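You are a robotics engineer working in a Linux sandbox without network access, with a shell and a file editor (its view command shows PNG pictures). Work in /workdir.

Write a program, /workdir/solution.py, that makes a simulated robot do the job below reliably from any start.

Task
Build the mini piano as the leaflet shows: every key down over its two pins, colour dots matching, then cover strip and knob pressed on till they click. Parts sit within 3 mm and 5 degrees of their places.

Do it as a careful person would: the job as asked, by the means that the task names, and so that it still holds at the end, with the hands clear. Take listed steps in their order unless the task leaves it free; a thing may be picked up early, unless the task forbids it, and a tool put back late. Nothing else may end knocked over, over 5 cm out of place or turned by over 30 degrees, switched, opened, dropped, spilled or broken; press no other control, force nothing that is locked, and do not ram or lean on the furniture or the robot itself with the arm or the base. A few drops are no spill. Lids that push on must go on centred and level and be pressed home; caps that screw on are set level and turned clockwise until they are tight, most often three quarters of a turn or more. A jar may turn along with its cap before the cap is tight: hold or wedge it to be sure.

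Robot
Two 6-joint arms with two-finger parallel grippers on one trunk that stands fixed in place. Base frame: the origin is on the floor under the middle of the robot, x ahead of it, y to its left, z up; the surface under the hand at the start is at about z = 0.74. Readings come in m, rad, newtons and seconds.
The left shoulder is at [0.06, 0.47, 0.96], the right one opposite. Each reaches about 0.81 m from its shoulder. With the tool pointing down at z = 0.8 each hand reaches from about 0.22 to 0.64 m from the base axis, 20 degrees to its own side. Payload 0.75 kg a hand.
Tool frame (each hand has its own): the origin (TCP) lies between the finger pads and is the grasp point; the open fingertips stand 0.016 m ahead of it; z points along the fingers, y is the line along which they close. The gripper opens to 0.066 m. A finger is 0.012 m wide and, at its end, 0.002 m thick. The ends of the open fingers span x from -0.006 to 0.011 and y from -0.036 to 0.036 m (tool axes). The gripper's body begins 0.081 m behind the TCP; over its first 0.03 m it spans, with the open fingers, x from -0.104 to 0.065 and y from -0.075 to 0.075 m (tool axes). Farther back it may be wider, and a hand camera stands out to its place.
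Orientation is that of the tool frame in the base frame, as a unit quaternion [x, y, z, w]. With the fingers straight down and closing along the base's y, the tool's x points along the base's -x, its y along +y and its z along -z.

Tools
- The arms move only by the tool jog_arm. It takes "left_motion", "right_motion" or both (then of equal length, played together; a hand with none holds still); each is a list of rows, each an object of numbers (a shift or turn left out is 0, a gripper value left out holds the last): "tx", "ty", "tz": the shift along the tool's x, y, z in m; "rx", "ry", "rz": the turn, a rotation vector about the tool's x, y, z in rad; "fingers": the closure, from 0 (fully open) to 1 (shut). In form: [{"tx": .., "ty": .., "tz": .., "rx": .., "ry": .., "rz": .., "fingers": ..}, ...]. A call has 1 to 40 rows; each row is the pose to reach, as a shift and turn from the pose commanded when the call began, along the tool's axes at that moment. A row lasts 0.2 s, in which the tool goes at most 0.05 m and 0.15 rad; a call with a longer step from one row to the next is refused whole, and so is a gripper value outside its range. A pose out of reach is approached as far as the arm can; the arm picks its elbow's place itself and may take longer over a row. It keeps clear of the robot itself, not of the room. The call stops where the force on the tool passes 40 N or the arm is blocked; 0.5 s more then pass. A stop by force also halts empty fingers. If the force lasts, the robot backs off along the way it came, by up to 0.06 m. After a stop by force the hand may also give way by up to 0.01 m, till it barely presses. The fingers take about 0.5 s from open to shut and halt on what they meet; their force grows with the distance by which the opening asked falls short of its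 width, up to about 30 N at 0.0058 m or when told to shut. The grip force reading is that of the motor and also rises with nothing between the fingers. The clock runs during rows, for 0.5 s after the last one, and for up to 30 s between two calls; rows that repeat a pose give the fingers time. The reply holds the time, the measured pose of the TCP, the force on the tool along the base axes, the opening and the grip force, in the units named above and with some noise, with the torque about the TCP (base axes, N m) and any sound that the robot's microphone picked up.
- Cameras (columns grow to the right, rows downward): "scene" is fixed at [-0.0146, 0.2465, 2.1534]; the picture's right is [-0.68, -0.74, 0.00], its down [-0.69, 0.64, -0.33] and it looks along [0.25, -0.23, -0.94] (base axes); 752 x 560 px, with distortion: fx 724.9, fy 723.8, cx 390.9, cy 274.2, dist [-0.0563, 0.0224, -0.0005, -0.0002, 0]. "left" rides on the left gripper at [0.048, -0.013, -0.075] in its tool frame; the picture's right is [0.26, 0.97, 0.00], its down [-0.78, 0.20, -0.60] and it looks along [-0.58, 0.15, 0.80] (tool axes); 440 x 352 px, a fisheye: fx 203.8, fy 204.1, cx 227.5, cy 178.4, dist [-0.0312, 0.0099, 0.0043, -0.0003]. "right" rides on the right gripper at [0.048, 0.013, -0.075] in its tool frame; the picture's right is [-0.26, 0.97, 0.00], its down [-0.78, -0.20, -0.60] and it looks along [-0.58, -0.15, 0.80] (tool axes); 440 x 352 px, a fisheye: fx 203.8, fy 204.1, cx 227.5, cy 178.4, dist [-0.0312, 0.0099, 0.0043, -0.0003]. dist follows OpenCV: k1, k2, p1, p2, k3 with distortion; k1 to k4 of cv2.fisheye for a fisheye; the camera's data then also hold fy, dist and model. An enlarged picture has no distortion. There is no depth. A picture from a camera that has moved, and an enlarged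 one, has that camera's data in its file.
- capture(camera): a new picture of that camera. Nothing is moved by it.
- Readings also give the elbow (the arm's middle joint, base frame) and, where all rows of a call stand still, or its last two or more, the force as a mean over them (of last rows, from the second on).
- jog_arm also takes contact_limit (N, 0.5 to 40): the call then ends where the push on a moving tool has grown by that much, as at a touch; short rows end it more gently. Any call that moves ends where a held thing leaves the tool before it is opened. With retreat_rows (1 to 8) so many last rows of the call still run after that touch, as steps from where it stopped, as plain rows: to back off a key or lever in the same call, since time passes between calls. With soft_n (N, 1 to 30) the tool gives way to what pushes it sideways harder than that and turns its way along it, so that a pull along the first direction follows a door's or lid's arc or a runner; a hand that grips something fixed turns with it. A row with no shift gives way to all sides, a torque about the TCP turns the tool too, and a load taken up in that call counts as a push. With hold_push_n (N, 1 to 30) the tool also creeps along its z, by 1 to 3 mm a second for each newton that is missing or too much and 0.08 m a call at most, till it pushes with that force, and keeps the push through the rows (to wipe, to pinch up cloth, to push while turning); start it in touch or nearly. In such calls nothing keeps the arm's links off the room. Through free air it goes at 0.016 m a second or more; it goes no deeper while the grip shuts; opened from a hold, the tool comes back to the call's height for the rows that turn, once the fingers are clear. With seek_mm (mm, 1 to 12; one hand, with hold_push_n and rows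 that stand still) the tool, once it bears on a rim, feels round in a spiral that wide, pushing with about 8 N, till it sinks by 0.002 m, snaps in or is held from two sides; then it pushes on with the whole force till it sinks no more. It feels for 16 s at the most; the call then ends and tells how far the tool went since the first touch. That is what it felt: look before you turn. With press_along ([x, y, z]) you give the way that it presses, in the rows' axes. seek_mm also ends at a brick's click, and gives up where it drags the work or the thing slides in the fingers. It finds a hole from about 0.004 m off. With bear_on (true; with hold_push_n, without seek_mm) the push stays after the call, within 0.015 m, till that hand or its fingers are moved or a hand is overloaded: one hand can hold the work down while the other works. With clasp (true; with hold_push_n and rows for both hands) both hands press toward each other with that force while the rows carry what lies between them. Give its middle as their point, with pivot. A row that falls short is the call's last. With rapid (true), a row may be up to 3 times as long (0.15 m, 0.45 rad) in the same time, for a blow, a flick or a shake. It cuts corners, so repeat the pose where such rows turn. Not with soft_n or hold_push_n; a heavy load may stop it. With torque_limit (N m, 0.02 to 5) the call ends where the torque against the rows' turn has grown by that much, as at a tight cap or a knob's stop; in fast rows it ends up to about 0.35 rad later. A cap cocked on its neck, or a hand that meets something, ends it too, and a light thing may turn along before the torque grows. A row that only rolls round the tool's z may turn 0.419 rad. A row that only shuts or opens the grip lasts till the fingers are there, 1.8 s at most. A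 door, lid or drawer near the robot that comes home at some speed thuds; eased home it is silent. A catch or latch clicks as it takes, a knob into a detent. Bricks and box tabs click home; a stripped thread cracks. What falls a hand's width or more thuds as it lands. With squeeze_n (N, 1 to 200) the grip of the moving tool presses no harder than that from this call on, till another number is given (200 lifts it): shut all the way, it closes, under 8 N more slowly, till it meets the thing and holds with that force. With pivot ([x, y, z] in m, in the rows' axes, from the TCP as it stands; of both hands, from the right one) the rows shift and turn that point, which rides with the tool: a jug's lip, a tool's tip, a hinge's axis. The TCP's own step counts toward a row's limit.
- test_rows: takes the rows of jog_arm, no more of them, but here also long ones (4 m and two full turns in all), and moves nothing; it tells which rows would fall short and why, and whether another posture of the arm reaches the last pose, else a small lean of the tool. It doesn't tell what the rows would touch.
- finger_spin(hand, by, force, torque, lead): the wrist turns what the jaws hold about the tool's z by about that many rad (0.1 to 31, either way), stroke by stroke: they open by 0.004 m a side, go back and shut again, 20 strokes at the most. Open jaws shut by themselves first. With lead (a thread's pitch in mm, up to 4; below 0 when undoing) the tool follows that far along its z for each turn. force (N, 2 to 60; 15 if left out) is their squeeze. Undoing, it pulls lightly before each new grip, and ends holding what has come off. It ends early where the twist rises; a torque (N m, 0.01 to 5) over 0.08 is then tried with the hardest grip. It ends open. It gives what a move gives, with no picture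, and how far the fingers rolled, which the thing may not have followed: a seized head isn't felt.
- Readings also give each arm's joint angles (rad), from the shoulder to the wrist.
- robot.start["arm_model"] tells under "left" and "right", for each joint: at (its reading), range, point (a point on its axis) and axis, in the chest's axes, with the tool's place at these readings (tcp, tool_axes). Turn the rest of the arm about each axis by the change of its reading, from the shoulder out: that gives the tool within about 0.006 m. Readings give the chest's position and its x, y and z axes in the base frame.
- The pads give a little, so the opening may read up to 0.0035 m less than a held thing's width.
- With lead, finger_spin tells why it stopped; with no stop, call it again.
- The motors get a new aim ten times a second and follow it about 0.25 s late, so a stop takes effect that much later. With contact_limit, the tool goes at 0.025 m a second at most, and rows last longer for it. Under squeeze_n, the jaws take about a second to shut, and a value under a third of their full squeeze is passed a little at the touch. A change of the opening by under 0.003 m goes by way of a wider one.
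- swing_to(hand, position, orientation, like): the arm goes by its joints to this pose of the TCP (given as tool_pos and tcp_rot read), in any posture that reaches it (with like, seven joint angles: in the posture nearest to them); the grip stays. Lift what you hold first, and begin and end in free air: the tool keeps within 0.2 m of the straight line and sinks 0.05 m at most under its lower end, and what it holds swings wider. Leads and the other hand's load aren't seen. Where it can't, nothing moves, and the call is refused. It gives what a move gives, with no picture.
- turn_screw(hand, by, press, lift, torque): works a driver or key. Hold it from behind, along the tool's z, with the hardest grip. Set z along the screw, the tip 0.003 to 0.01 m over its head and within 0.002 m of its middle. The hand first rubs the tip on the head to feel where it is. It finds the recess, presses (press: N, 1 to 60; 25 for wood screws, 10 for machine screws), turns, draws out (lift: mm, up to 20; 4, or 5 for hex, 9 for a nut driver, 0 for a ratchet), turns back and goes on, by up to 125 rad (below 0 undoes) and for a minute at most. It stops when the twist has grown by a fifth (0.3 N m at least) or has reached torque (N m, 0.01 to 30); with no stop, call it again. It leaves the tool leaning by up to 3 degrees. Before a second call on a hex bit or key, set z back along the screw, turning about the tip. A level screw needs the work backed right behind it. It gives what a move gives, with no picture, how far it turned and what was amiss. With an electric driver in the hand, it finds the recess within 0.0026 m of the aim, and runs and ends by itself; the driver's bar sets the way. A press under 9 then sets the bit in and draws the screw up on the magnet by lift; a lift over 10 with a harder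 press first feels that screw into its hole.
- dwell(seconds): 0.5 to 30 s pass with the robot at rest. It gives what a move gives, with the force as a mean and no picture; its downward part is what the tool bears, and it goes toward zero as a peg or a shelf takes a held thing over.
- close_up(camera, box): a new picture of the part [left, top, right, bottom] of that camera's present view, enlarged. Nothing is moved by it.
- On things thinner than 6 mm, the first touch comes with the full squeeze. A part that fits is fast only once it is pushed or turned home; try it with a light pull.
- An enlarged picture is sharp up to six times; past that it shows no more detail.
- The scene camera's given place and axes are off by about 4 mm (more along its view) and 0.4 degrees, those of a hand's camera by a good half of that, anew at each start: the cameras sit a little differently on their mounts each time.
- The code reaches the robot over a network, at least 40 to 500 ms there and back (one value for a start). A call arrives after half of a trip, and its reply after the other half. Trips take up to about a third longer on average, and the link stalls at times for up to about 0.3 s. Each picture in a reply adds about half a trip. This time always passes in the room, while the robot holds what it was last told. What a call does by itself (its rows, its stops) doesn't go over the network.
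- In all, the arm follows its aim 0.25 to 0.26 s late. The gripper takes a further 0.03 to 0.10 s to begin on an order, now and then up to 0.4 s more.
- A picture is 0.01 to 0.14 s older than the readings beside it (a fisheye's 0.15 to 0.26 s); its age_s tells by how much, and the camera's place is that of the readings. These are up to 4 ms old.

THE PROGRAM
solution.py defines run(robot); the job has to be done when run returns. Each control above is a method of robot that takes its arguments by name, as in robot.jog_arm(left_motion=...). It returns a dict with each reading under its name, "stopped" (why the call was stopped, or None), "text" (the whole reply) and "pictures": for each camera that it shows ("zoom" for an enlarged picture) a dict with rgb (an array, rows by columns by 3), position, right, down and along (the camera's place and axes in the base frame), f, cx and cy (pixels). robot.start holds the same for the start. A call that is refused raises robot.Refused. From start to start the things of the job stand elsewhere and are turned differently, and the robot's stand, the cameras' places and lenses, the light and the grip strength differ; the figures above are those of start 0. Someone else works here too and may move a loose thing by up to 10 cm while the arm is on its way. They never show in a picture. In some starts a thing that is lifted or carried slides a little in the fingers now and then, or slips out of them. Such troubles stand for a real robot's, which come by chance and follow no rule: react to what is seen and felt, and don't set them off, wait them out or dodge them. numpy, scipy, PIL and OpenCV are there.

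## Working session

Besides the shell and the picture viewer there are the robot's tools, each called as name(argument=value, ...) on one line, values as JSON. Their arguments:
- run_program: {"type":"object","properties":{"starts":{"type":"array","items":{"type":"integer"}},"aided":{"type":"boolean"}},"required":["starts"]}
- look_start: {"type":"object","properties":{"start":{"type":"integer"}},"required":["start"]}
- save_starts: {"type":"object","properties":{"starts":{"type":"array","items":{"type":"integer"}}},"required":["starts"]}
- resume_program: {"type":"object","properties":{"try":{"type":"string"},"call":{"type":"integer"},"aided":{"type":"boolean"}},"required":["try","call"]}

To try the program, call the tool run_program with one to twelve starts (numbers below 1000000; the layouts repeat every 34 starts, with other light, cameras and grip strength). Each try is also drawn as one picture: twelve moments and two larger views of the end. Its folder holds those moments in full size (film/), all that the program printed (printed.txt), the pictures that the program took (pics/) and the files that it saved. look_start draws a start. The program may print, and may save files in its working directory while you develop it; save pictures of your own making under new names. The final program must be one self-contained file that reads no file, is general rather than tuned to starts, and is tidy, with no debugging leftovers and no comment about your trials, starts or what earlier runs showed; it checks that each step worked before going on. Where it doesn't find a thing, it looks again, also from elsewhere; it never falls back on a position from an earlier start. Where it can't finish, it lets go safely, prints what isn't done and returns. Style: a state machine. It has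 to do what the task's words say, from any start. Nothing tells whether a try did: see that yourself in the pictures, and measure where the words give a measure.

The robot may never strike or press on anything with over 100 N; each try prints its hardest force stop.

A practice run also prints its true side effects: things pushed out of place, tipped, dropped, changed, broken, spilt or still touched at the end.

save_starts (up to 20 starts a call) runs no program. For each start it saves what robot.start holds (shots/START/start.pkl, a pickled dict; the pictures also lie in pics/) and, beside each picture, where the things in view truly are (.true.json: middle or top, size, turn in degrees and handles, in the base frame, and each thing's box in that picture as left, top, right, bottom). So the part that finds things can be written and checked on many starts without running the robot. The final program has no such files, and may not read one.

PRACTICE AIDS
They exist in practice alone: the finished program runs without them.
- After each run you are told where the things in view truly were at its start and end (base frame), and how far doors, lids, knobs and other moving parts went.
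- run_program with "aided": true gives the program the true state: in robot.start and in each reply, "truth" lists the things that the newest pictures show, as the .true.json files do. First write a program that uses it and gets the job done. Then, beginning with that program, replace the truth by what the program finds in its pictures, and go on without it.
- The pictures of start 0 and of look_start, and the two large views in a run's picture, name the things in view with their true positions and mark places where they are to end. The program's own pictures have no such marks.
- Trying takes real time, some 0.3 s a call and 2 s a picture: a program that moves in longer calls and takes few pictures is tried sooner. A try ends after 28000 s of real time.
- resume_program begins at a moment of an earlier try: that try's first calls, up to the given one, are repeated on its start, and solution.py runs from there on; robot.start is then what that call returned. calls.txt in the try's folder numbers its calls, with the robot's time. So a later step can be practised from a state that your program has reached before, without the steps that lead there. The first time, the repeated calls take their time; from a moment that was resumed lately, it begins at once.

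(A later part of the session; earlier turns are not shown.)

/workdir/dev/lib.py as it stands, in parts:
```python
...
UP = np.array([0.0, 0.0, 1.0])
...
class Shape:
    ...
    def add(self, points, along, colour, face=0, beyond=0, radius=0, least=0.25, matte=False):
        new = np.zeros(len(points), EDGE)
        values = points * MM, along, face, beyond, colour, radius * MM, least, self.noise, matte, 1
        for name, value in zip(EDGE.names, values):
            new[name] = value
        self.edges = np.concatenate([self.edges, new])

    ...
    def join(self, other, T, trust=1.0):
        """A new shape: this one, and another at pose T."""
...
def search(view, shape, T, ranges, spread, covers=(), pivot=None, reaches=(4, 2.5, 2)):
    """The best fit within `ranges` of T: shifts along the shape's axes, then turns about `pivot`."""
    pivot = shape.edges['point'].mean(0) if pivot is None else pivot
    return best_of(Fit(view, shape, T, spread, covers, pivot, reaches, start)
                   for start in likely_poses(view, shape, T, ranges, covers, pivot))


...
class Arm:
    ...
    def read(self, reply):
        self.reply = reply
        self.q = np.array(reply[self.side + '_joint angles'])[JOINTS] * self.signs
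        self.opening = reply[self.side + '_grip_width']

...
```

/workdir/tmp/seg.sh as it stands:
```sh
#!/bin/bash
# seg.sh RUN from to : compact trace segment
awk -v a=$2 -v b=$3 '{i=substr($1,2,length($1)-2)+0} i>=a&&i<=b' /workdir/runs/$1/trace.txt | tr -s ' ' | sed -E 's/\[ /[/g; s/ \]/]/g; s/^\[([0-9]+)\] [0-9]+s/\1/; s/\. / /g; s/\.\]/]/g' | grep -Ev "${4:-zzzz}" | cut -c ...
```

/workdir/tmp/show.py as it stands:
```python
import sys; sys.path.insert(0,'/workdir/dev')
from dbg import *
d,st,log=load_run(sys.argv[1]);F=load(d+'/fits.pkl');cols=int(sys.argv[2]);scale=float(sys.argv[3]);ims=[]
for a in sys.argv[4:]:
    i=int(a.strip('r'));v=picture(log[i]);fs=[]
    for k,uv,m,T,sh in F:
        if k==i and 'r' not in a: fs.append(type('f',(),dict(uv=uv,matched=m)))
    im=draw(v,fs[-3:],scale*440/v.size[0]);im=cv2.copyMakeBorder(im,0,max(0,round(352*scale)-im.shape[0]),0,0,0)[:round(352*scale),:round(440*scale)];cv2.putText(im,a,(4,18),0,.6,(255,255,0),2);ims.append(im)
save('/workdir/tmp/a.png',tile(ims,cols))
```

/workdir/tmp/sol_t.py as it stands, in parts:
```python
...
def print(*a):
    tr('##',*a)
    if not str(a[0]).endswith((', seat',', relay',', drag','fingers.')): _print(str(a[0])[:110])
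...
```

run_program(starts=[188,190,191,193,195,197,200,201])

```text
start 188: the program ran to its end; ended at 1805 s after 934 calls; force stops 0; side effects: none; picture: runs/029_start188/film.png
truly, at the start (base frame, m): red-dot piano key middle [0.414, 0.055, 0.748], turned -90.0 degrees; orange-dot piano key middle [0.413, -0.603, 0.748], turned -95.0 degrees; yellow-dot piano key middle [0.721, 0.157, 0.748], turned -146.0 degrees; green-dot piano key middle [0.371, 0.147, 0.748], turned -95.0 degrees; teal-dot piano key middle [0.463, -0.425, 0.748], turned -107.0 degrees; blue-dot piano key middle [0.364, 0.003, 0.748], turned -83.0 degrees; purple-dot piano key middle [0.554, 0.008, 0.748], turned 84.0 degrees; pink-dot piano key middle [0.412, -0.355, 0.748], turned -96.0 degrees; black piano key middle [0.401, 0.103, 0.753], turned -84.0 degrees; black piano key middle [0.594, -0.126, 0.753], turned -163.0 degrees; black piano key middle [0.519, 0.229, 0.753], turned 65.0 degrees; black piano key middle [0.294, -0.369, 0.753], turned -162.0 degrees; black piano key middle [0.602, -0.39, 0.753], turned -160.0 degrees; cover strip middle [0.316, -0.189, 0.749], turned -97.0 degrees; volume knob middle [0.583, -0.518, 0.749], turned 119.0 degrees; memory stick box middle [0.335, 0.265, 0.748], turned -8.0 degrees
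truly, at the end (base frame, m): red-dot piano key middle [0.385, 0.038, 0.751], turned 154.0 degrees; orange-dot piano key middle [0.463, -0.138, 0.768], turned -90.0 degrees; yellow-dot piano key middle [0.464, -0.162, 0.768], turned -90.0 degrees; green-dot piano key middle [0.362, 0.137, 0.748], turned 101.0 degrees; teal-dot piano key middle [0.464, -0.208, 0.768], turned -90.0 degrees; blue-dot piano key middle [0.464, -0.232, 0.768], turned -90.0 degrees; purple-dot piano key middle [0.464, -0.256, 0.768], turned -90.0 degrees; pink-dot piano key middle [0.464, -0.279, 0.768], turned -90.0 degrees; black piano key middle [0.484, -0.152, 0.773], turned -90.0 degrees; black piano key middle [0.484, -0.193, 0.773], turned -90.0 degrees; black piano key middle [0.484, -0.124, 0.773], turned -90.0 degrees; black piano key middle [0.485, -0.22, 0.773], turned -90.0 degrees; black piano key middle [0.485, -0.247, 0.773], turned -90.0 degrees; cover strip middle [0.523, -0.197, 0.787], turned -90.0 degrees; volume knob middle [0.43, -0.078, 0.795], turned 178.0 degrees; brown mailer right front ear middle [0.322, 0.46, 0.741], turned to -0.0 degrees (shut 90.0, open 0.0)
truly, parts that move: brown mailer right front ear turns from 90 (shut) to 0 (open) degrees: -0 at the start, -0 to -0 on the way, -0 at the end
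Trouble in approach: row 4 steps farther than a row can; nothing moved
Trouble in grasp: the right arm was stopped: stopped in row 10 (right hand): the held thing left the tool; the
GAVE UP red key
GAVE UP green key
The piano is built.
t 1805 cpu 363 calls 933 mem 382

start 190: the program ran to its end; ended at 3722 s after 1780 calls; force stops 0; side effects: none; picture: runs/029_start190/film.png
truly, at the start (base frame, m): red-dot piano key middle [0.341, 0.052, 0.748], turned -84.0 degrees; orange-dot piano key middle [0.538, -0.345, 0.748], turned 88.0 degrees; yellow-dot piano key middle [0.615, 0.167, 0.748], turned -81.0 degrees; green-dot piano key middle [0.363, 0.161, 0.748], turned -90.0 degrees; teal-dot piano key middle [0.329, -0.575, 0.748], turned -4.0 degrees; blue-dot piano key middle [0.362, -0.023, 0.748], turned -89.0 degrees; purple-dot piano key middle [0.52, 0.008, 0.748], turned -110.0 degrees; pink-dot piano key middle [0.384, -0.429, 0.748], turned -84.0 degrees; black piano key middle [0.691, 0.111, 0.753], turned -97.0 degrees; black piano key middle [0.622, -0.201, 0.753], turned -174.0 degrees; black piano key middle [0.519, 0.089, 0.753], turned 121.0 degrees; black piano key middle [0.476, -0.551, 0.753], turned -163.0 degrees; black piano key middle [0.593, -0.477, 0.753], turned -111.0 degrees; cover strip middle [0.323, -0.206, 0.749], turned 84.0 degrees; volume knob middle [0.628, -0.397, 0.749], turned -133.0 degrees; piano frame middle [0.463, -0.182, 0.768], turned -90.0 degrees
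truly, at the end (base frame, m): red-dot piano key middle [0.465, -0.112, 0.768], turned -90.0 degrees; orange-dot piano key middle [0.465, -0.136, 0.768], turned -90.0 degrees; yellow-dot piano key middle [0.464, -0.16, 0.768], turned -90.0 degrees; green-dot piano key middle [0.377, 0.139, 0.807], turned 15.0 degrees; teal-dot piano key middle [0.465, -0.207, 0.768], turned -90.0 degrees; blue-dot piano key middle [0.465, -0.23, 0.768], turned -91.0 degrees; purple-dot piano key middle [0.456, -0.364, 0.748], turned -107.0 degrees; pink-dot piano key middle [0.462, -0.267, 0.779], turned 84.0 degrees; black piano key middle [0.485, -0.122, 0.773], turned -90.0 degrees; black piano key middle [0.485, -0.191, 0.773], turned -90.0 degrees; black piano key middle [0.484, -0.15, 0.773], turned -90.0 degrees; black piano key middle [0.485, -0.245, 0.773], turned -90.0 degrees; black piano key middle [0.485, -0.219, 0.773], turned -90.0 degrees; cover strip middle [0.326, -0.204, 0.749], turned 84.0 degrees; volume knob middle [0.628, -0.397, 0.749], turned -133.0 degrees; brown mailer right front ear middle [0.322, 0.46, 0.741], turned to -0.0 degrees (shut 90.0, open 0.0)
truly, parts that move: brown mailer right front ear turns from 90 (shut) to 0 (open) degrees: -0 at the start, -0 to -0 on the way, -0 at the end; brown mailer front wall turns from 90 (shut) to 0 (open) degrees: -0 at the start, -0 to -0 on the way, -0 at the end; brown mailer right inner wall turns from 90 (shut) to 0 (open) degrees: 0 at the start, 0 to 0 on the way, 0 at the end
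The pink key is not down on its seat.
Trouble in grasp: the pink key is not under the hand
The pink key is not down on its seat.
Trouble in grasp: the pink key is not under the hand
Trouble in grasp: a pose is out of the right arm's reach
Trouble in lower: the purple key does not go over its pins
Trouble in lower: the purple key is not to be seen in the fingers
Trouble in lower: the purple key does not go over its pins
Trouble in lower: the purple key does not go over its pins
Trouble in lower: the purple key is not to be seen in the fingers
Trouble in lower: the purple key does not go over its pins
Trouble in lower: a pose is out of the right arm's reach
GAVE UP green key
GAVE UP purple key
GAVE UP pink key
Trouble in lower: the cover strip does not go over its pins
Not fitted: cover strip, knob.
t 3722 cpu 634 calls 1780 mem 445

start 191: the program ran to its end; ended at 1373 s after 682 calls; force stops 0; side effects: none; picture: runs/029_start191/film.png
truly, at the start (base frame, m): red-dot piano key middle [0.342, 0.107, 0.748], turned 81.0 degrees; orange-dot piano key middle [0.525, -0.372, 0.748], turned -99.0 degrees; yellow-dot piano key middle [0.577, 0.192, 0.748], turned -95.0 degrees; green-dot piano key middle [0.347, 0.247, 0.748], turned -83.0 degrees; teal-dot piano key middle [0.478, -0.49, 0.748], turned 45.0 degrees; blue-dot piano key middle [0.389, 0.04, 0.748], turned -85.0 degrees; purple-dot piano key middle [0.637, 0.121, 0.748], turned -81.0 degrees; pink-dot piano key middle [0.346, -0.353, 0.748], turned -95.0 degrees; black piano key middle [0.414, 0.188, 0.753], turned -104.0 degrees; black piano key middle [0.614, 0.06, 0.753], turned 103.0 degrees; black piano key middle [0.565, 0.28, 0.753], turned -17.0 degrees; black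 piano key middle [0.379, -0.449, 0.753], turned -154.0 degrees; black piano key middle [0.539, -0.304, 0.753], turned -82.0 degrees; cover strip middle [0.314, -0.192, 0.749], turned -85.0 degrees; volume knob middle [0.641, -0.33, 0.749], turned 20.0 degrees; piano frame middle [0.463, -0.132, 0.768], turned -90.0 degrees
truly, at the end (base frame, m): red-dot piano key middle [0.464, -0.065, 0.768], turned -89.0 degrees; orange-dot piano key middle [0.465, -0.089, 0.768], turned -89.0 degrees; yellow-dot piano key middle [0.465, -0.112, 0.768], turned -89.0 degrees; green-dot piano key middle [0.465, -0.136, 0.768], turned -89.0 degrees; teal-dot piano key middle [0.466, -0.159, 0.768], turned -89.0 degrees; blue-dot piano key middle [0.466, -0.183, 0.768], turned -89.0 degrees; purple-dot piano key middle [0.466, -0.206, 0.768], turned -90.0 degrees; pink-dot piano key middle [0.466, -0.23, 0.768], turned -89.0 degrees; black piano key middle [0.486, -0.103, 0.773], turned -89.0 degrees; black piano key middle [0.486, -0.144, 0.773], turned -89.0 degrees; black piano key middle [0.321, -0.031, 0.746], turned 175.0 degrees; black piano key middle [0.487, -0.198, 0.773], turned -90.0 degrees; black piano key middle [0.486, -0.171, 0.773], turned -89.0 degrees; cover strip middle [0.525, -0.147, 0.787], turned 91.0 degrees; volume knob middle [0.43, -0.029, 0.795], turned -2.0 degrees; brown mailer right front ear middle [0.322, 0.51, 0.741], turned to -0.0 degrees (shut 90.0, open 0.0)
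truly, parts that move: brown mailer right front ear turns from 90 (shut) to 0 (open) degrees: -0 at the start, -0 to -0 on the way, -0 at the end
GAVE UP black key
The piano is built.
t 1373 cpu 84 calls 682 mem 346

start 193: the program ran to its end; ended at 1982 s after 1041 calls; force stops 0; side effects: none; picture: runs/029_start193/film.png
truly, at the start (base frame, m): red-dot piano key middle [0.483, 0.071, 0.748], turned 91.0 degrees; orange-dot piano key middle [0.588, -0.469, 0.748], turned -25.0 degrees; yellow-dot piano key middle [0.559, 0.188, 0.748], turned -85.0 degrees; green-dot piano key middle [0.323, 0.199, 0.748], turned -85.0 degrees; teal-dot piano key middle [0.272, -0.402, 0.748], turned 27.0 degrees; blue-dot piano key middle [0.308, 0.076, 0.748], turned -81.0 degrees; purple-dot piano key middle [0.596, 0.077, 0.748], turned -12.0 degrees; pink-dot piano key middle [0.576, -0.249, 0.748], turned 135.0 degrees; black piano key middle [0.346, 0.251, 0.753], turned -79.0 degrees; black piano key middle [0.469, 0.027, 0.753], turned 78.0 degrees; black piano key middle [0.596, 0.265, 0.753], turned -137.0 degrees; black piano key middle [0.451, -0.317, 0.753], turned -61.0 degrees; black piano key middle [0.361, -0.528, 0.753], turned 143.0 degrees; cover strip middle [0.277, -0.092, 0.749], turned -84.0 degrees; volume knob middle [0.302, -0.289, 0.749], turned 163.0 degrees; piano frame middle [0.413, -0.132, 0.768], turned -90.0 degrees
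truly, at the end (base frame, m): red-dot piano key middle [0.405, -0.077, 0.768], turned -90.0 degrees; orange-dot piano key middle [0.405, -0.1, 0.768], turned -90.0 degrees; yellow-dot piano key middle [0.405, -0.124, 0.768], turned -90.0 degrees; green-dot piano key middle [0.405, -0.147, 0.768], turned -90.0 degrees; teal-dot piano key middle [0.405, -0.17, 0.768], turned -89.0 degrees; blue-dot piano key middle [0.406, -0.194, 0.768], turned -90.0 degrees; purple-dot piano key middle [0.626, 0.051, 0.748], turned 161.0 degrees; pink-dot piano key middle [0.406, -0.241, 0.768], turned -90.0 degrees; black piano key middle [0.426, -0.086, 0.773], turned -90.0 degrees; black piano key middle [0.426, -0.155, 0.773], turned -89.0 degrees; black piano key middle [0.426, -0.114, 0.773], turned -90.0 degrees; black piano key middle [0.426, -0.182, 0.773], turned -90.0 degrees; black piano key middle [0.426, -0.209, 0.773], turned -89.0 degrees; cover strip middle [0.465, -0.158, 0.787], turned 90.0 degrees; volume knob middle [0.335, -0.327, 0.749], turned 180.0 degrees; brown mailer right front ear middle [0.272, 0.51, 0.741], turned to -0.0 degrees (shut 90.0, open 0.0)
truly, parts that move: brown mailer right front ear turns from 90 (shut) to 0 (open) degrees: -0 at the start, -0 to -0 on the way, -0 at the end; brown mailer right inner wall turns from 90 (shut) to 0 (open) degrees: 0 at the start, 0 to 0 on the way, 0 at the end; brown mailer right outer wall turns from 90 (shut) to 0 (open) degrees: -0 at the start, -0 to -0 on the way, -0 at the end; brown mailer right lid wing turns from 90 (shut) to 0 (open) degrees: 0 at the start, 0 to 0 on the way, 0 at the end; brown mailer right wall top turns from 90 (shut) to 0 (open) degrees: 0 at the start, 0 to 0 on the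 way, 0 at the end
GAVE UP purple key
Trouble in grasp: the right arm was stopped: stopped in row 11 (right hand): the held thing left the tool; the
Not fitted: knob.
t 1982 cpu 205 calls 1041 mem 425

start 195: the program ran to its end; ended at 2749 s after 1043 calls; force stops 0; side effects: none; picture: runs/029_start195/film.png
truly, at the start (base frame, m): red-dot piano key middle [0.328, 0.153, 0.748], turned -1.0 degrees; orange-dot piano key middle [0.479, -0.337, 0.748], turned 70.0 degrees; yellow-dot piano key middle [0.584, 0.299, 0.748], turned -88.0 degrees; green-dot piano key middle [0.449, 0.249, 0.748], turned -89.0 degrees; teal-dot piano key middle [0.442, -0.495, 0.748], turned -179.0 degrees; blue-dot piano key middle [0.371, 0.04, 0.748], turned -89.0 degrees; purple-dot piano key middle [0.52, 0.117, 0.748], turned 68.0 degrees; pink-dot piano key middle [0.609, -0.48, 0.748], turned -5.0 degrees; black piano key middle [0.508, 0.198, 0.753], turned -77.0 degrees; black piano key middle [0.607, -0.071, 0.753], turned 15.0 degrees; black piano key middle [0.664, 0.186, 0.753], turned -1.0 degrees; black piano key middle [0.313, -0.467, 0.753], turned 38.0 degrees; black piano key middle [0.338, -0.334, 0.753], turned 21.0 degrees; cover strip middle [0.319, -0.115, 0.749], turned -85.0 degrees; volume knob middle [0.595, -0.149, 0.749], turned 35.0 degrees; piano frame middle [0.463, -0.132, 0.768], turned -90.0 degrees
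truly, at the end (base frame, m): red-dot piano key middle [0.464, -0.064, 0.768], turned -90.0 degrees; orange-dot piano key middle [0.464, -0.087, 0.768], turned -90.0 degrees; yellow-dot piano key middle [0.33, 0.162, 0.751], turned -74.0 degrees; green-dot piano key middle [0.463, -0.135, 0.768], turned -91.0 degrees; teal-dot piano key middle [0.463, -0.158, 0.768], turned -91.0 degrees; blue-dot piano key middle [0.464, -0.182, 0.768], turned -90.0 degrees; purple-dot piano key middle [0.463, -0.205, 0.768], turned -90.0 degrees; pink-dot piano key middle [0.464, -0.229, 0.768], turned -90.0 degrees; black piano key middle [0.485, -0.102, 0.773], turned -90.0 degrees; black piano key middle [0.484, -0.143, 0.773], turned -90.0 degrees; black piano key middle [0.484, -0.074, 0.773], turned -90.0 degrees; black piano key middle [0.313, -0.467, 0.753], turned 38.0 degrees; black piano key middle [0.485, -0.17, 0.773], turned -91.0 degrees; cover strip middle [0.523, -0.147, 0.787], turned 90.0 degrees; volume knob middle [0.43, -0.027, 0.795], turned 36.0 degrees; brown mailer right front ear middle [0.322, 0.51, 0.741], turned to -0.0 degrees (shut 90.0, open 0.0)
truly, parts that move: brown mailer right front ear turns from 90 (shut) to 0 (open) degrees: -0 at the start, -0 to -0 on the way, -0 at the end; brown mailer right outer wall turns from 90 (shut) to 0 (open) degrees: -0 at the start, -0 to -0 on the way, -0 at the end
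Trouble in grasp: the fingers missed the black key
Trouble in grasp: the fingers missed the black key
Trouble in grasp: the fingers missed the black key
Trouble in grasp: the fingers missed the black key
Trouble in grasp: the fingers missed the black key
GAVE UP black key
GAVE UP yellow key
The piano is built.
t 2749 cpu 761 calls 1043 mem 416

start 197: the program ran to its end; ended at 2175 s after 940 calls; force stops 0; side effects: none; picture: runs/029_start197/film.png
truly, at the start (base frame, m): red-dot piano key middle [0.329, 0.094, 0.748], turned -91.0 degrees; orange-dot piano key middle [0.255, -0.483, 0.748], turned -174.0 degrees; yellow-dot piano key middle [0.555, 0.201, 0.748], turned -5.0 degrees; green-dot piano key middle [0.319, 0.209, 0.748], turned -88.0 degrees; teal-dot piano key middle [0.423, -0.399, 0.748], turned -147.0 degrees; blue-dot piano key middle [0.317, 0.044, 0.748], turned -98.0 degrees; purple-dot piano key middle [0.475, 0.265, 0.748], turned -20.0 degrees; pink-dot piano key middle [0.578, -0.27, 0.748], turned 5.0 degrees; black piano key middle [0.355, 0.253, 0.753], turned -79.0 degrees; black piano key middle [0.56, -0.031, 0.753], turned 17.0 degrees; black piano key middle [0.338, 0.157, 0.753], turned 86.0 degrees; black piano key middle [0.299, -0.37, 0.753], turned -89.0 degrees; black piano key middle [0.335, -0.447, 0.753], turned 160.0 degrees; cover strip middle [0.267, -0.133, 0.749], turned -78.0 degrees; volume knob middle [0.507, -0.314, 0.749], turned -103.0 degrees; memory stick box middle [0.285, 0.315, 0.748], turned -8.0 degrees
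truly, at the end (base frame, m): red-dot piano key middle [0.414, -0.065, 0.768], turned -90.0 degrees; orange-dot piano key middle [0.414, -0.088, 0.768], turned -90.0 degrees; yellow-dot piano key middle [0.414, -0.112, 0.768], turned -90.0 degrees; green-dot piano key middle [0.314, 0.096, 0.748], turned 165.0 degrees; teal-dot piano key middle [0.414, -0.158, 0.768], turned -90.0 degrees; blue-dot piano key middle [0.393, -0.371, 0.748], turned -135.0 degrees; purple-dot piano key middle [0.475, 0.265, 0.748], turned -20.0 degrees; pink-dot piano key middle [0.413, -0.229, 0.768], turned -90.0 degrees; black piano key middle [0.435, -0.074, 0.773], turned -90.0 degrees; black piano key middle [0.435, -0.144, 0.773], turned -90.0 degrees; black piano key middle [0.435, -0.102, 0.773], turned -90.0 degrees; black piano key middle [0.299, -0.37, 0.753], turned -89.0 degrees; black piano key middle [0.434, -0.197, 0.773], turned -89.0 degrees; cover strip middle [0.267, -0.133, 0.749], turned -78.0 degrees; volume knob middle [0.507, -0.314, 0.749], turned -103.0 degrees; brown mailer right inner wall middle [0.365, 0.413, 0.741], turned to 0.0 degrees (shut 90.0, open 0.0)
truly, parts that move: brown mailer right front ear turns from 90 (shut) to 0 (open) degrees: -0 at the start, -0 to -0 on the way, -0 at the end; brown mailer right inner wall turns from 90 (shut) to 0 (open) degrees: 0 at the start, 0 to 0 on the way, 0 at the end; brown mailer right outer wall turns from 90 (shut) to 0 (open) degrees: -0 at the start, -0 to -0 on the way, -0 at the end
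Trouble in grasp: the fingers missed the black key
GAVE UP black key
Trouble in lower: the blue key does not go over its pins
Not fitted: green key, blue key, purple key, cover strip, knob.
t 2175 cpu 427 calls 940 mem 332

start 200: the program ran to its end; ended at 1545 s after 570 calls; force stops 0; side effects: none; picture: runs/029_start200/film.png
truly, at the start (base frame, m): red-dot piano key middle [0.34, 0.149, 0.748], turned -87.0 degrees; orange-dot piano key middle [0.638, -0.251, 0.748], turned -170.0 degrees; yellow-dot piano key middle [0.64, 0.299, 0.748], turned 59.0 degrees; green-dot piano key middle [0.364, 0.289, 0.748], turned -111.0 degrees; teal-dot piano key middle [0.538, -0.482, 0.748], turned -78.0 degrees; blue-dot piano key middle [0.383, 0.1, 0.748], turned -91.0 degrees; purple-dot piano key middle [0.559, 0.151, 0.748], turned -75.0 degrees; pink-dot piano key middle [0.503, -0.36, 0.748], turned 162.0 degrees; black piano key middle [0.44, 0.218, 0.753], turned -106.0 degrees; black piano key middle [0.606, 0.086, 0.753], turned -81.0 degrees; black piano key middle [0.628, 0.012, 0.753], turned -148.0 degrees; black piano key middle [0.303, -0.422, 0.753], turned 164.0 degrees; black piano key middle [0.385, -0.254, 0.753], turned 72.0 degrees; cover strip middle [0.296, -0.106, 0.749], turned -90.0 degrees; volume knob middle [0.369, -0.405, 0.749], turned 84.0 degrees; piano frame middle [0.463, -0.082, 0.768], turned -90.0 degrees
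truly, at the end (base frame, m): red-dot piano key middle [0.464, -0.015, 0.768], turned -90.0 degrees; orange-dot piano key middle [0.463, -0.038, 0.768], turned -90.0 degrees; yellow-dot piano key middle [0.463, -0.062, 0.768], turned -90.0 degrees; green-dot piano key middle [0.327, 0.163, 0.748], turned -45.0 degrees; teal-dot piano key middle [0.522, -0.505, 0.75], turned -23.0 degrees; blue-dot piano key middle [0.383, 0.1, 0.748], turned -91.0 degrees; purple-dot piano key middle [0.559, 0.151, 0.748], turned -75.0 degrees; pink-dot piano key middle [0.464, -0.179, 0.768], turned -90.0 degrees; black piano key middle [0.484, -0.024, 0.773], turned -90.0 degrees; black piano key middle [0.344, -0.067, 0.753], turned -180.0 degrees; black piano key middle [0.484, -0.094, 0.773], turned -90.0 degrees; black piano key middle [0.484, -0.147, 0.773], turned -90.0 degrees; black piano key middle [0.484, -0.12, 0.773], turned -90.0 degrees; cover strip middle [0.296, -0.106, 0.749], turned -90.0 degrees; volume knob middle [0.369, -0.405, 0.749], turned 84.0 degrees; brown mailer right front ear middle [0.322, 0.56, 0.741], turned to -0.0 degrees (shut 90.0, open 0.0)
truly, parts that move: brown mailer right front ear turns from 90 (shut) to 0 (open) degrees: -0 at the start, -0 to -0 on the way, -0 at the end
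Trouble in grasp: the fingers missed the black key
GAVE UP black key
Trouble in grasp: the right arm was stopped: stopped in row 9 (right hand): the held thing left the tool; the 
Not fitted: green key, teal key, blue key, purple key, cover strip, knob.
t 1544 cpu 268 calls 570 mem 388

start 201: the program ran to its end; ended at 1358 s after 729 calls; force stops 0; side effects: none; picture: runs/029_start201/film.png
truly, at the start (base frame, m): red-dot piano key middle [0.349, 0.111, 0.748], turned -86.0 degrees; orange-dot piano key middle [0.551, -0.454, 0.748], turned 136.0 degrees; yellow-dot piano key middle [0.519, 0.159, 0.748], turned -114.0 degrees; green-dot piano key middle [0.477, 0.035, 0.748], turned -89.0 degrees; teal-dot piano key middle [0.327, -0.482, 0.748], turned 166.0 degrees; blue-dot piano key middle [0.298, 0.057, 0.748], turned -88.0 degrees; purple-dot piano key middle [0.581, 0.303, 0.748], turned -94.0 degrees; pink-dot piano key middle [0.304, -0.375, 0.748], turned -83.0 degrees; black piano key middle [0.37, 0.208, 0.753], turned -106.0 degrees; black piano key middle [0.586, -0.106, 0.753], turned 126.0 degrees; black piano key middle [0.526, 0.096, 0.753], turned -89.0 degrees; black piano key middle [0.28, -0.296, 0.753], turned 96.0 degrees; black piano key middle [0.48, -0.33, 0.753], turned -63.0 degrees; cover strip middle [0.276, -0.102, 0.749], turned -85.0 degrees; volume knob middle [0.592, -0.242, 0.749], turned 5.0 degrees; piano frame middle [0.413, -0.132, 0.768], turned -90.0 degrees
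truly, at the end (base frame, m): red-dot piano key middle [0.414, -0.064, 0.768], turned -90.0 degrees; orange-dot piano key middle [0.414, -0.088, 0.768], turned -90.0 degrees; yellow-dot piano key middle [0.414, -0.111, 0.768], turned -90.0 degrees; green-dot piano key middle [0.414, -0.135, 0.768], turned -90.0 degrees; teal-dot piano key middle [0.414, -0.159, 0.768], turned -90.0 degrees; blue-dot piano key middle [0.414, -0.182, 0.768], turned -90.0 degrees; purple-dot piano key middle [0.414, -0.205, 0.768], turned -90.0 degrees; pink-dot piano key middle [0.414, -0.229, 0.768], turned -90.0 degrees; black piano key middle [0.435, -0.074, 0.773], turned -90.0 degrees; black piano key middle [0.435, -0.143, 0.773], turned -90.0 degrees; black piano key middle [0.434, -0.102, 0.773], turned -90.0 degrees; black piano key middle [0.434, -0.17, 0.773], turned -90.0 degrees; black piano key middle [0.435, -0.197, 0.773], turned -90.0 degrees; cover strip middle [0.473, -0.147, 0.787], turned -90.0 degrees; volume knob middle [0.38, -0.028, 0.795], turned -39.0 degrees; brown mailer right front ear middle [0.272, 0.51, 0.741], turned to -0.0 degrees (shut 90.0, open 0.0)
truly, parts that move: brown mailer right front ear turns from 90 (shut) to 0 (open) degrees: -0 at the start, -0 to -0 on the way, -0 at the end
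The piano is built.
t 1358 cpu 82 calls 729 mem 357
```

```bash
cd /workdir; cp -r src src_run029; cat > tmp/sp.py <<'EOF'
import sys,re,glob
for f in sorted(glob.glob('/workdir/runs/%s*/trace.txt'%sys.argv[1])):
    L=open(f).read().split('\n');out=[];dropped=set()
    for i,l in enumerate(L):
        if not l.startswith('['): continue
        idx=l[1:l.index(']')]
        m=re.search(r'## (\w+).*: (left|right) arm, (\w+)',l)
        if m:
            part=m.group(1)
            if part in dropped: out.append('%s:%s-%s%s'%(idx,part,m.group(2)[0].upper(),m.group(3)[0]))
        elif '@@ drop' in l or 'left the tool' in l and '!!' in l: dropped.add(part);out.append('\n  %s:%s %s'%(idx,'DROP' if '@@' in l else 'SLIP',part))
        elif '@@ inspected' in l:
            a=re.findall(r'array\(\[([^\]]*)\]',l);out.append('insp(%s)'%(','.join('%.0f'%float(x) for x in a[1].split(',')) if a else None))
        elif 'GAVE UP' in l: out.append(idx+':'+l[l.index('GAVE'):][:14])
        elif '## Trouble' in l and 'left the' not in l: out.append(idx+':T-'+l.split('Trouble in ')[1][:5])
        elif 'unfound' in l and "[]" not in l:
            u='unf'+''.join(re.findall(r"'(\w\w\w)",l))
            if dropped and (not out or out[-1]!=u): out.append(u)
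    print(f[14:27],' '.join(out))
EOF
python3 tmp/sp.py 029
```

```text
029_start188/ 
  66:DROP black insp(0,0,10) 77:black-Rs 99:black-Rs 
  115:DROP black insp(0,-10,-0) 124:black-Rr 142:black-Rr 162:black-Rs 197:black-Lr 197:T-appro insp(0,0,10) 205:black-Lr 222:black-Rs 249:black-Lr 269:black-Rs 293:black-Rr 319:black-Rs 
  368:DROP red unfred insp(0,-10,0) 
  414:SLIP orange unfora insp(0,0,10) 435:orange-Rs unfred 551:GAVE UP red ke 
  656:DROP green unfgre insp(0,-10,-0) unfgre insp(0,0,-10) 781:GAVE UP green  
  828:DROP knob unfkno insp(None) unfkno insp(10,-0,0) 884:knob-Rr 886:knob-Rr 903:knob-Rs
029_start190/ 
  265:DROP red insp(0,0,-10) 306:red-Lr 324:red-Lr 344:red-Rs 
  475:DROP blue insp(0,0,-10) 
  506:DROP pink unfpin insp(0,0,-10) 533:pink-Rr 550:pink-Rr 567:pink-Rr 587:pink-Rs 618:T-grasp insp(2,1,10) 634:pink-Rr 651:pink-Rs 709:T-grasp insp(None) unfpin 
  804:DROP green unfpin insp(0,-10,0) insp(-1,10,-0) 861:blue-Lr 883:blue-Lr 902:blue-Rr 907:T-grasp insp(10,0,0) 923:blue-Rr 944:blue-Rs 
  1001:DROP purple unfpur insp(0,0,-10) 1045:purple-Lr 1064:purple-Lr 1081:purple-Rr 1101:purple-Rs 1163:T-lower 1172:purple-Rs 1224:T-lower 1233:purple-Rs 1293:T-lower insp(0,0,10) 1306:purple-Rs 1368:T-lower 1377:purple-Rs 1417:T-lower 1426:purple-Rs 1486:T-lower 1495:purple-Rs 1551:T-lower 1559:pink-Lr 1581:pink-Rr unfpin insp(None) unfpin insp(None) unfpin 1706:GAVE UP green  1706:GAVE UP purple 1706:GAVE UP pink k 1771:T-lower
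029_start191/ 
  147:DROP black insp(0,0,10) 159:black-Lr 177:black-Rs 206:black-Lr 227:black-Rs insp(0,0,10) 259:GAVE UP black  
  463:DROP green insp(-1,10,-0) 476:green-Lr 493:green-Lr 512:green-Rs 
  608:DROP cover insp(0,0,10) 617:cover-Rs
029_start193/ 
  259:DROP orange insp(-0,10,0) 272:orange-Rr 289:orange-Rr 306:orange-Rr 324:orange-Rs 
  410:DROP yellow insp(0,0,10) 419:yellow-Lr 436:yellow-Rs 
  539:DROP pink insp(0,10,0) 552:pink-Rr 570:pink-Rr 589:pink-Rs 
  628:DROP green insp(0,-10,-0) 644:green-Lr 661:green-Lr 678:green-Rs 
  722:DROP purple insp(0,0,-10) insp(0,0,-10) 744:GAVE UP purple 
  759:DROP cover insp(0,0,10) 768:cover-Rs 
  808:DROP knob insp(10,-0,0) 824:knob-Lr 826:knob-Lr unfkno insp(10,-0,0) 840:knob-Lr unfkno insp(10,-0,0) 868:knob-Rr 888:knob-Rr 907:knob-Rr unfkno insp(None) unfkno insp(None) unfkno insp(0,0,-10) 982:knob-Rr unfkno insp(10,-0,0) insp(10,0,-1) 1025:knob-Rr 
  1033:SLIP knob
029_start195/ insp(None) insp(None) insp(None) insp(-0,-10,0) insp(-1,1,-10) 175:T-grasp insp(0,-10,1) insp(0,-10,-0) insp(0,10,0) insp(None) insp(0,-10,-0) 283:T-grasp insp(0,0,-10) 313:T-grasp insp(0,0,-10) insp(0,2,-10) 365:T-grasp insp(0,0,-10) 397:T-grasp insp(0,0,-10) insp(0,0,-10) 585:GAVE UP black  
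  631:DROP orange insp(0,0,-10) 647:orange-Rr 666:orange-Rr 686:orange-Rs 
  749:DROP yellow unfyel insp(0,10,0) unfyel insp(0,10,0) 821:GAVE UP yellow
029_start197/ 
  154:DROP black insp(0,0,-10) 166:black-Lr 184:black-Rr 204:black-Rs 235:black-Lr 258:black-Rs 285:black-Rr 288:black-Rs 314:black-Rs unfbla insp(0,0,-10) 346:black-Lr 348:black-Lr 355:T-grasp unfbla insp(0,0,10) 375:black-Rr unfbla insp(0,0,-10) 401:black-Lr unfbla insp(0,10,0) unfbla insp(0,10,0) 468:GAVE UP black  
  549:DROP yellow insp(0,0,10) 561:yellow-Rs 
  648:DROP blue insp(0,0,-10) 
  681:DROP pink insp(0,0,10) 690:pink-Rs 693:pink-Rs unfgre insp(0,-10,-0) unfgre insp(0,0,10) unfgre insp(0,-10,-0) 834:blue-Lr 852:blue-Lr 871:blue-Rs 932:T-lower
029_start200/ insp(0,-10,-0) insp(0,0,10) insp(2,-1,-10) 255:T-grasp insp(0,-10,-0) insp(0,10,0) 336:GAVE UP black  
  379:DROP orange insp(0,0,10) 388:orange-Rr 405:orange-Rs 
  497:DROP teal insp(-0,-10,-0) 
  562:SLIP green
029_start201/ 
  263:DROP red insp(0,0,10) 272:red-Ls 
  365:DROP yellow insp(0,0,10) 374:yellow-Lr 391:yellow-Rs 
  445:DROP green insp(0,0,10) 457:green-Rs 
  602:DROP purple insp(0,0,10) 614:purple-Rs
```

```bash
cd /workdir; bash tmp/seg.sh 029_start195 0 190 "ERR|frame 0|load|cal 0|rival" | head -120
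```

```text
5 meas 734 0.92 [520.8 -140.7]
6 meas 380 0.92 [615.2 -417.1]
7 meas 416 0.68 [426.7 43.1]
8 meas 396 0.71 [469.1 146.3]
9 meas 392 0.72 [323.5 211.5]
10 meas 396 0.69 [503.1 259.9]
11 meas 392 0.69 [637.4 301.1]
12 meas 416 0.96 [428 -312.3]
13 meas 392 0.15 [780.4 152.1]
14 meas 392 0.13 [834.1 193.5]
15 meas 392 0.16 [718 23.9]
16 meas 392 0.17 [718.9 -158.2]
18 meas 392 0.14 [694.6 99.1]
19 meas 416 0.19 [260.7 343.6]
20 meas 396 0.21 [291.6 215.2]
21 meas 416 0.04 [255 262.7]
22 meas 392 0.30 [552.1 407.4]
23 meas 416 0.11 [709.9 -311.6]
24 meas 224 1.00 [319.9 -110.5]
25 meas 144 0.98 [595.3 -143.4]
26 meas 476 0.89 [597.5 -32]
27 meas 476 0.89 [663 226.2]
28 meas 476 0.90 [539.9 210.7]
29 meas 476 0.92 [328 -297.6]
30 meas 476 0.39 [360.4 292.3]
31 meas 476 0.51 [393.9 -259.8]
32 meas 476 0.25 [535.5 -253.8]
33 meas 476 0.26 [552.9 298.6]
34 meas 476 0.33 [355.5 29.5]
35 meas 476 0.30 [791.6 395.5]
36 meas 476 0.54 [246.1 -575.6]
37 meas 476 0.23 [546.3 366.1]
37 unfound ['black key', 'teal key']
40 meas 416 0.76 [448.1 -544]
41 meas 476 0.95 [295.4 -434.2]
41 unfound []
41 -> choose
51 tips True [3.3 0 -2.2 0.9 -0.1 -1.7]
51 -> choose
51 ## black key: right arm, seat
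51 -> approach cost 0.1 grip [-45 0 9.6] z [-1.2 -0 -9.9] x 1.0 src [328 -297.6] goal [520.9 -164.2]
53 sight 0.73/190 [-1.5 -1.7 -1.3 0.1 -0.2 -12.7] tip [2.4 -0.3 62.4]
53 -> grasp
55 sight 0.86/146 [-0.3 -0.1 -0.3 0.7 -0.2 4.2] tip [0.9 -1.9 30.2]
57 sight 0.88/154 [0.1 0.2 0.2 0.7 0 1.1] tip [-0.7 -1.2 -0.1]
60 -> line_up
64 -> lower
74 -> release
77 -> check_seat
78 -> choose
78 ## black key: right arm, seat
78 -> approach cost 0.1 grip [-45 0 9.6] z [1.2 -0 -9.9] x 1.0 src [295.4 -434.2] goal [521.1 -191]
80 sight 0.47/173 [-3.2 0.8 -1.2 -0 -0.1 -14.8] tip [1.3 -1.3 63.3]
80 meas 476 0.26 [358.1 -511.3]
80 meas 476 0.25 [309.5 -472.2]
80 meas 476 0.13 [389.5 -626]
80 meas 476 0.14 [317.3 -609.8]
80 meas 476 0.24 [475.2 -655.4]
80 meas 476 0.33 [484 -691.6]
80 meas 476 0.18 [314.6 -471.2]
80 meas 476 0.14 [328.5 -468.9]
80 unfound ['black key']
80 -> survey
83 meas 476 0.38 [360.5 292.2]
83 meas 476 0.34 [303.3 318.6]
84 meas 476 0.51 [458.7 -259.4]
84 meas 476 0.46 [459.3 -262]
85 meas 476 0.39 [473.4 187.9]
85 meas 476 0.37 [471.2 204.7]
86 meas 476 0.23 [440.6 -258.3]
86 meas 476 0.26 [449.6 -248.7]
87 meas 476 0.00 [663 226.2]
87 meas 476 0.00 [539.9 210.7]
87 meas 476 0.88 [597.5 -32]
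87 meas 392 0.75 [323.7 211.7]
87 meas 416 0.96 [428 -312.3]
87 meas 392 0.00 [637.4 301.1]
87 meas 396 0.00 [503.1 259.9]
87 meas 416 0.00 [448.1 -544]
87 meas 416 0.69 [426.7 43.1]
87 meas 396 0.56 [469.3 146.2]
87 meas 380 0.00 [615.2 -417.1]
87 meas 224 1.00 [319.9 -110.5]
87 meas 144 0.85 [595.3 -143.3]
87 meas 1210 0.87 [520.8 -140.8]
87 unfound ['black key']
90 meas 476 0.39 [360.5 292.2]
90 meas 476 0.34 [303.2 318.6]
91 meas 476 0.36 [540.5 198.8]
91 meas 476 0.36 [471.2 204.7]
92 meas 476 0.51 [453.9 -259.4]
92 meas 476 0.46 [453.2 -261.9]
93 meas 476 0.57 [562.4 292.2]
93 meas 476 0.38 [624.6 309.1]
94 meas 476 0.00 [663 226.2]
94 meas 476 0.00 [539.9 210.7]
94 meas 476 0.86 [597.4 -32.1]
94 meas 392 0.75 [323.7 211.7]
94 meas 416 0.97 [428 -312.3]
94 meas 392 0.00 [637.4 301.1]
94 meas 396 0.00 [503.1 259.9]
94 meas 416 0.00 [448.1 -544]
94 meas 416 0.50 [426.8 43.3]
94 meas 396 0.56 [469.4 146.2]
94 meas 380 0.00 [615.2 -417.1]
94 meas 224 0.00 [319.9 -110.5]
94 meas 144 0.85 [595.3 -143.4]
94 meas 1210 0.21 [519.5 -141]
94 unfound []
94 -> choose
94 -> inspect
96 sight 0.20/70 [-8 -7.1 0 -0 0 3.4] tip [30.4 28.3 -88.4]
96 -> survey
96 @@ inspected black key False None
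99 meas 476 0.37 [360.4 292.2]
99 meas 476 0.34 [303.3 318.6]
100 meas 476 0.54 [458.4 -259.4]
100 meas 476 0.50 [460.9 -261.7]
101 meas 476 0.37 [473.4 187.9]
101 meas 476 0.37 [471.2 204.7]
```

```bash
cd /workdir; python3 tmp/show.py 029_start195 2 2 80r 80; grep -n "\] [0-9]*s  sight" runs/029_start200/trace.txt | awk '$4<"0.56"' | head -5 | cut -c1-140;  grep -n "unfound" runs/029_start200/trace.txt | head -5
```

```text
145:[146] 346s  sight 0.53/168 [ -0.5 -13.3   2.8   0.4  -0.1  -7. ] tip [ 0.6 13.9 56.8]
245:[178] 474s  sight 0.48/79 [-1.2 -0.2  1.2 -0.   8.4  0. ] tip [-13.6 -71.5  -6.1]
255:[183] 493s  sight 0.48/81 [ -2.1   0.2   0.2  -0.  -16.5  -0. ] tip [  2.2 -60.1   0.2]
332:[207] 582s  sight 0.50/149 [  3.3   5.   -1.2  -0.3  -0.  -11.5] tip [-25.   19.6  76.9]
342:[211] 593s  sight 0.54/149 [-9.2  0.4 -1.2 -0.3  0.   0.8] tip [ 8.2 -0.7 59. ]
26:[30] 10s  unfound []
146:[146] 346s  unfound ['black key']
168:[153] 354s  unfound ['black key']
189:[160] 381s  unfound ['black key']
196:[162] 406s  unfound ['black key']
```

View /workdir/tmp/a.png

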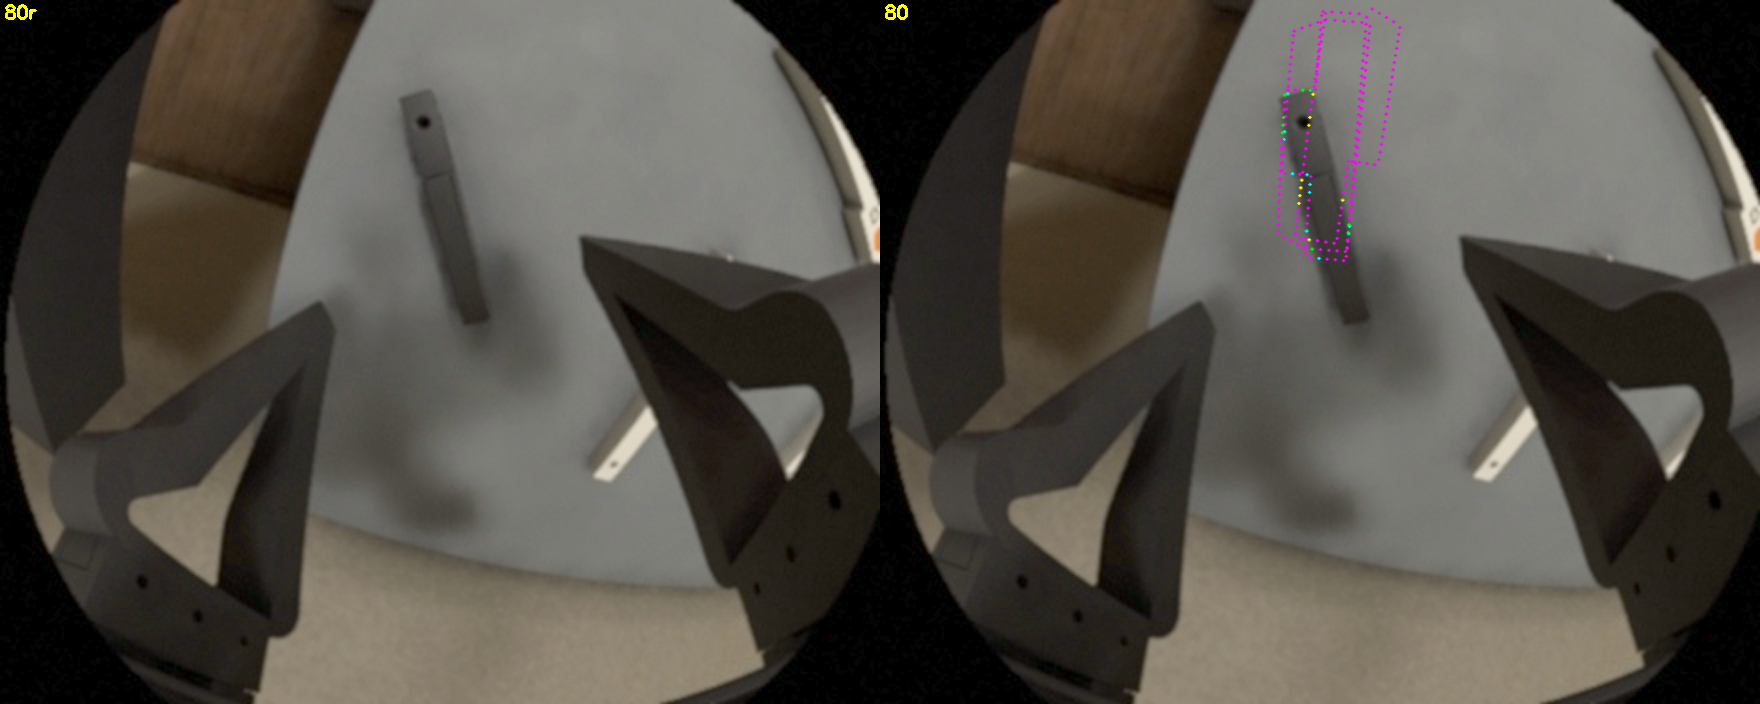

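```bash
cd /workdir; cat > tmp/sh.py <<'EOF'
import re,glob,numpy as np,collections
D=collections.defaultdict(list)
for f in sorted(sum([glob.glob('/workdir/runs/%s*/trace.txt'%t) for t in ('021','023','027','028','029')],[])):
    state=part=''
    for l in open(f):
        m=re.match(r'\[\S+\] \S+ -> (\w+)',l)
        if m: state=m.group(1)
        m=re.search(r'## (\w+).*: (left|right) arm',l)
        if m: part=m.group(1) if m.group(1) in('black','knob','cover') else 'white'
        m=re.match(r'\[(\d+)\] \S+  sight ([\d.]+)/(\d+) \[([^\]]*)\]',l)
        if m and state!='inspect':
            o=np.array(m.group(4).split(),float);D[part,state].append((float(m.group(2)),np.linalg.norm(o[:3]),f[14:26].strip('/')+':'+m.group(1)))
for k,v in sorted(D.items()):
    s=np.array([x[0] for x in v]);print(k,len(s),np.percentile(s,[2,10,50]).round(2),' '.join('%s=%.2f/%.0f'%(c[1:3]+c[9:],a,b) for a,b,c in v if a<(.55 if k[1]!='grasp' else .42)))
EOF
python3 tmp/sh.py; bash tmp/seg.sh 029_start200 118 146 "ERR|frame 0|cal 0|rival|meas"; python3 tmp/show.py 029_start200 2 2 143 146
```

```text
('black', 'approach') 334 [0.46 0.67 0.82] 2175:113=0.36/10 2392:181=0.44/18 2392:201=0.54/18 2392:287=0.16/22 2392:327=0.53/17 2392:367=0.52/17 29195:80=0.47/4 29195:148=0.39/5 29195:198=0.51/4 29195:218=0.48/10 29195:242=0.53/12 29195:336=0.53/23 29197:316=0.04/20 29197:377=0.43/7 29197:403=0.24/2 29200:146=0.53/14 29200:183=0.48/2 29200:211=0.54/9
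('black', 'check_spot') 100 [0.65 0.71 0.8 ] 
('black', 'grasp') 823 [0.58 0.68 0.79] 27139:190=0.39/1 29195:280=0.39/0 29195:312=0.32/1 29195:362=0.36/1 29195:364=0.33/1 29195:394=0.31/0 29195:396=0.40/1 29200:254=0.29/1
('cover', 'approach') 52 [0.98 0.99 1.  ] 
('cover', 'check_spot') 9 [0.57 0.7  1.  ] 27158:503=0.54/9
('cover', 'drag') 3 [0.93 0.94 0.99] 
('cover', 'grasp') 97 [0.88 0.96 0.99] 
('knob', 'approach') 51 [0.43 0.64 1.  ] 29193:826=0.43/9 29193:828=0.50/13 29193:842=0.43/13 29193:911=0.50/7 29193:984=0.46/14
('knob', 'check_spot') 11 [0.67 0.69 1.  ] 
('knob', 'grasp') 112 [0.5  0.83 0.94] 
('white', 'approach') 508 [0.64 0.83 0.97] 2396:358=0.08/14 28172:447=0.00/0 28179:250=0.03/21 28183:332=0.10/23 28184:368=0.12/1 29190:1585=0.49/10 29197:721=0.05/22 29197:808=0.48/2
('white', 'check_spot') 160 [0.56 0.8  0.98] 28172:342=0.51/2 28184:461=0.43/15 29190:1301=0.22/9
('white', 'grasp') 1196 [0.63 0.75 0.86] 2387:273=0.00/0 29190:618=0.15/2 29190:709=0.39/2 29190:1566=0.38/1 29190:1568=0.38/1 29190:1570=0.41/1 29197:839=0.39/0 29197:860=0.39/2
118 load 0.77/128 [-0.2 0.1 -0.1 -0.4 0.2 -0.5] at [-45.4 -0.1 10.7] w 11.4
118 -> release
121 -> check_seat
122 -> choose
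122 ## black key: left arm, relay
122 -> approach cost 5.1 grip [-50 0 19.9] z [5.2 -0 -8.5] x 1.0 src [641.6 95.8] goal [346 -96.2]
125 sight 0.83/168 [-0.3 4.6 -2.2 -0.3 -0 -10.4] tip [-0.5 -5.5 61.5]
125 -> grasp
127 sight 0.80/148 [0 -0.8 -0.2 -1 0 1.9] tip [0.1 2.3 17.7]
129 sight 0.78/150 [-1 -0.8 -0.3 -0.7 0.2 0.3] tip [-0.2 -0.2 0.3]
132 load 0.82/125 [-0.1 0.1 -0.1 0 0.2 1.7] at [-50.1 -0 20.3] w 10.6
132 -> set_down
137 load 0.87/127 [-0.1 0.1 -0.1 -0.5 0.2 -1] at [-50 -0.2 20.4] w 10.6
142 -> check_spot
143 sight 0.91/204 [0.4 0.6 -0.3 -0 0.1 13.3] tip [-1.5 0.8 58.8]
143 -> choose
143 ## black key: right arm, seat
143 -> approach cost 0.1 grip [-45 0 9.6] z [1.2 -0 -9.9] x 1.0 src [346.5 -97.7] goal [522.1 -46.5]
146 sight 0.53/168 [-0.5 -13.3 2.8 0.4 -0.1 -7] tip [0.6 13.9 56.8]
146 unfound ['black key']
146 -> survey
```

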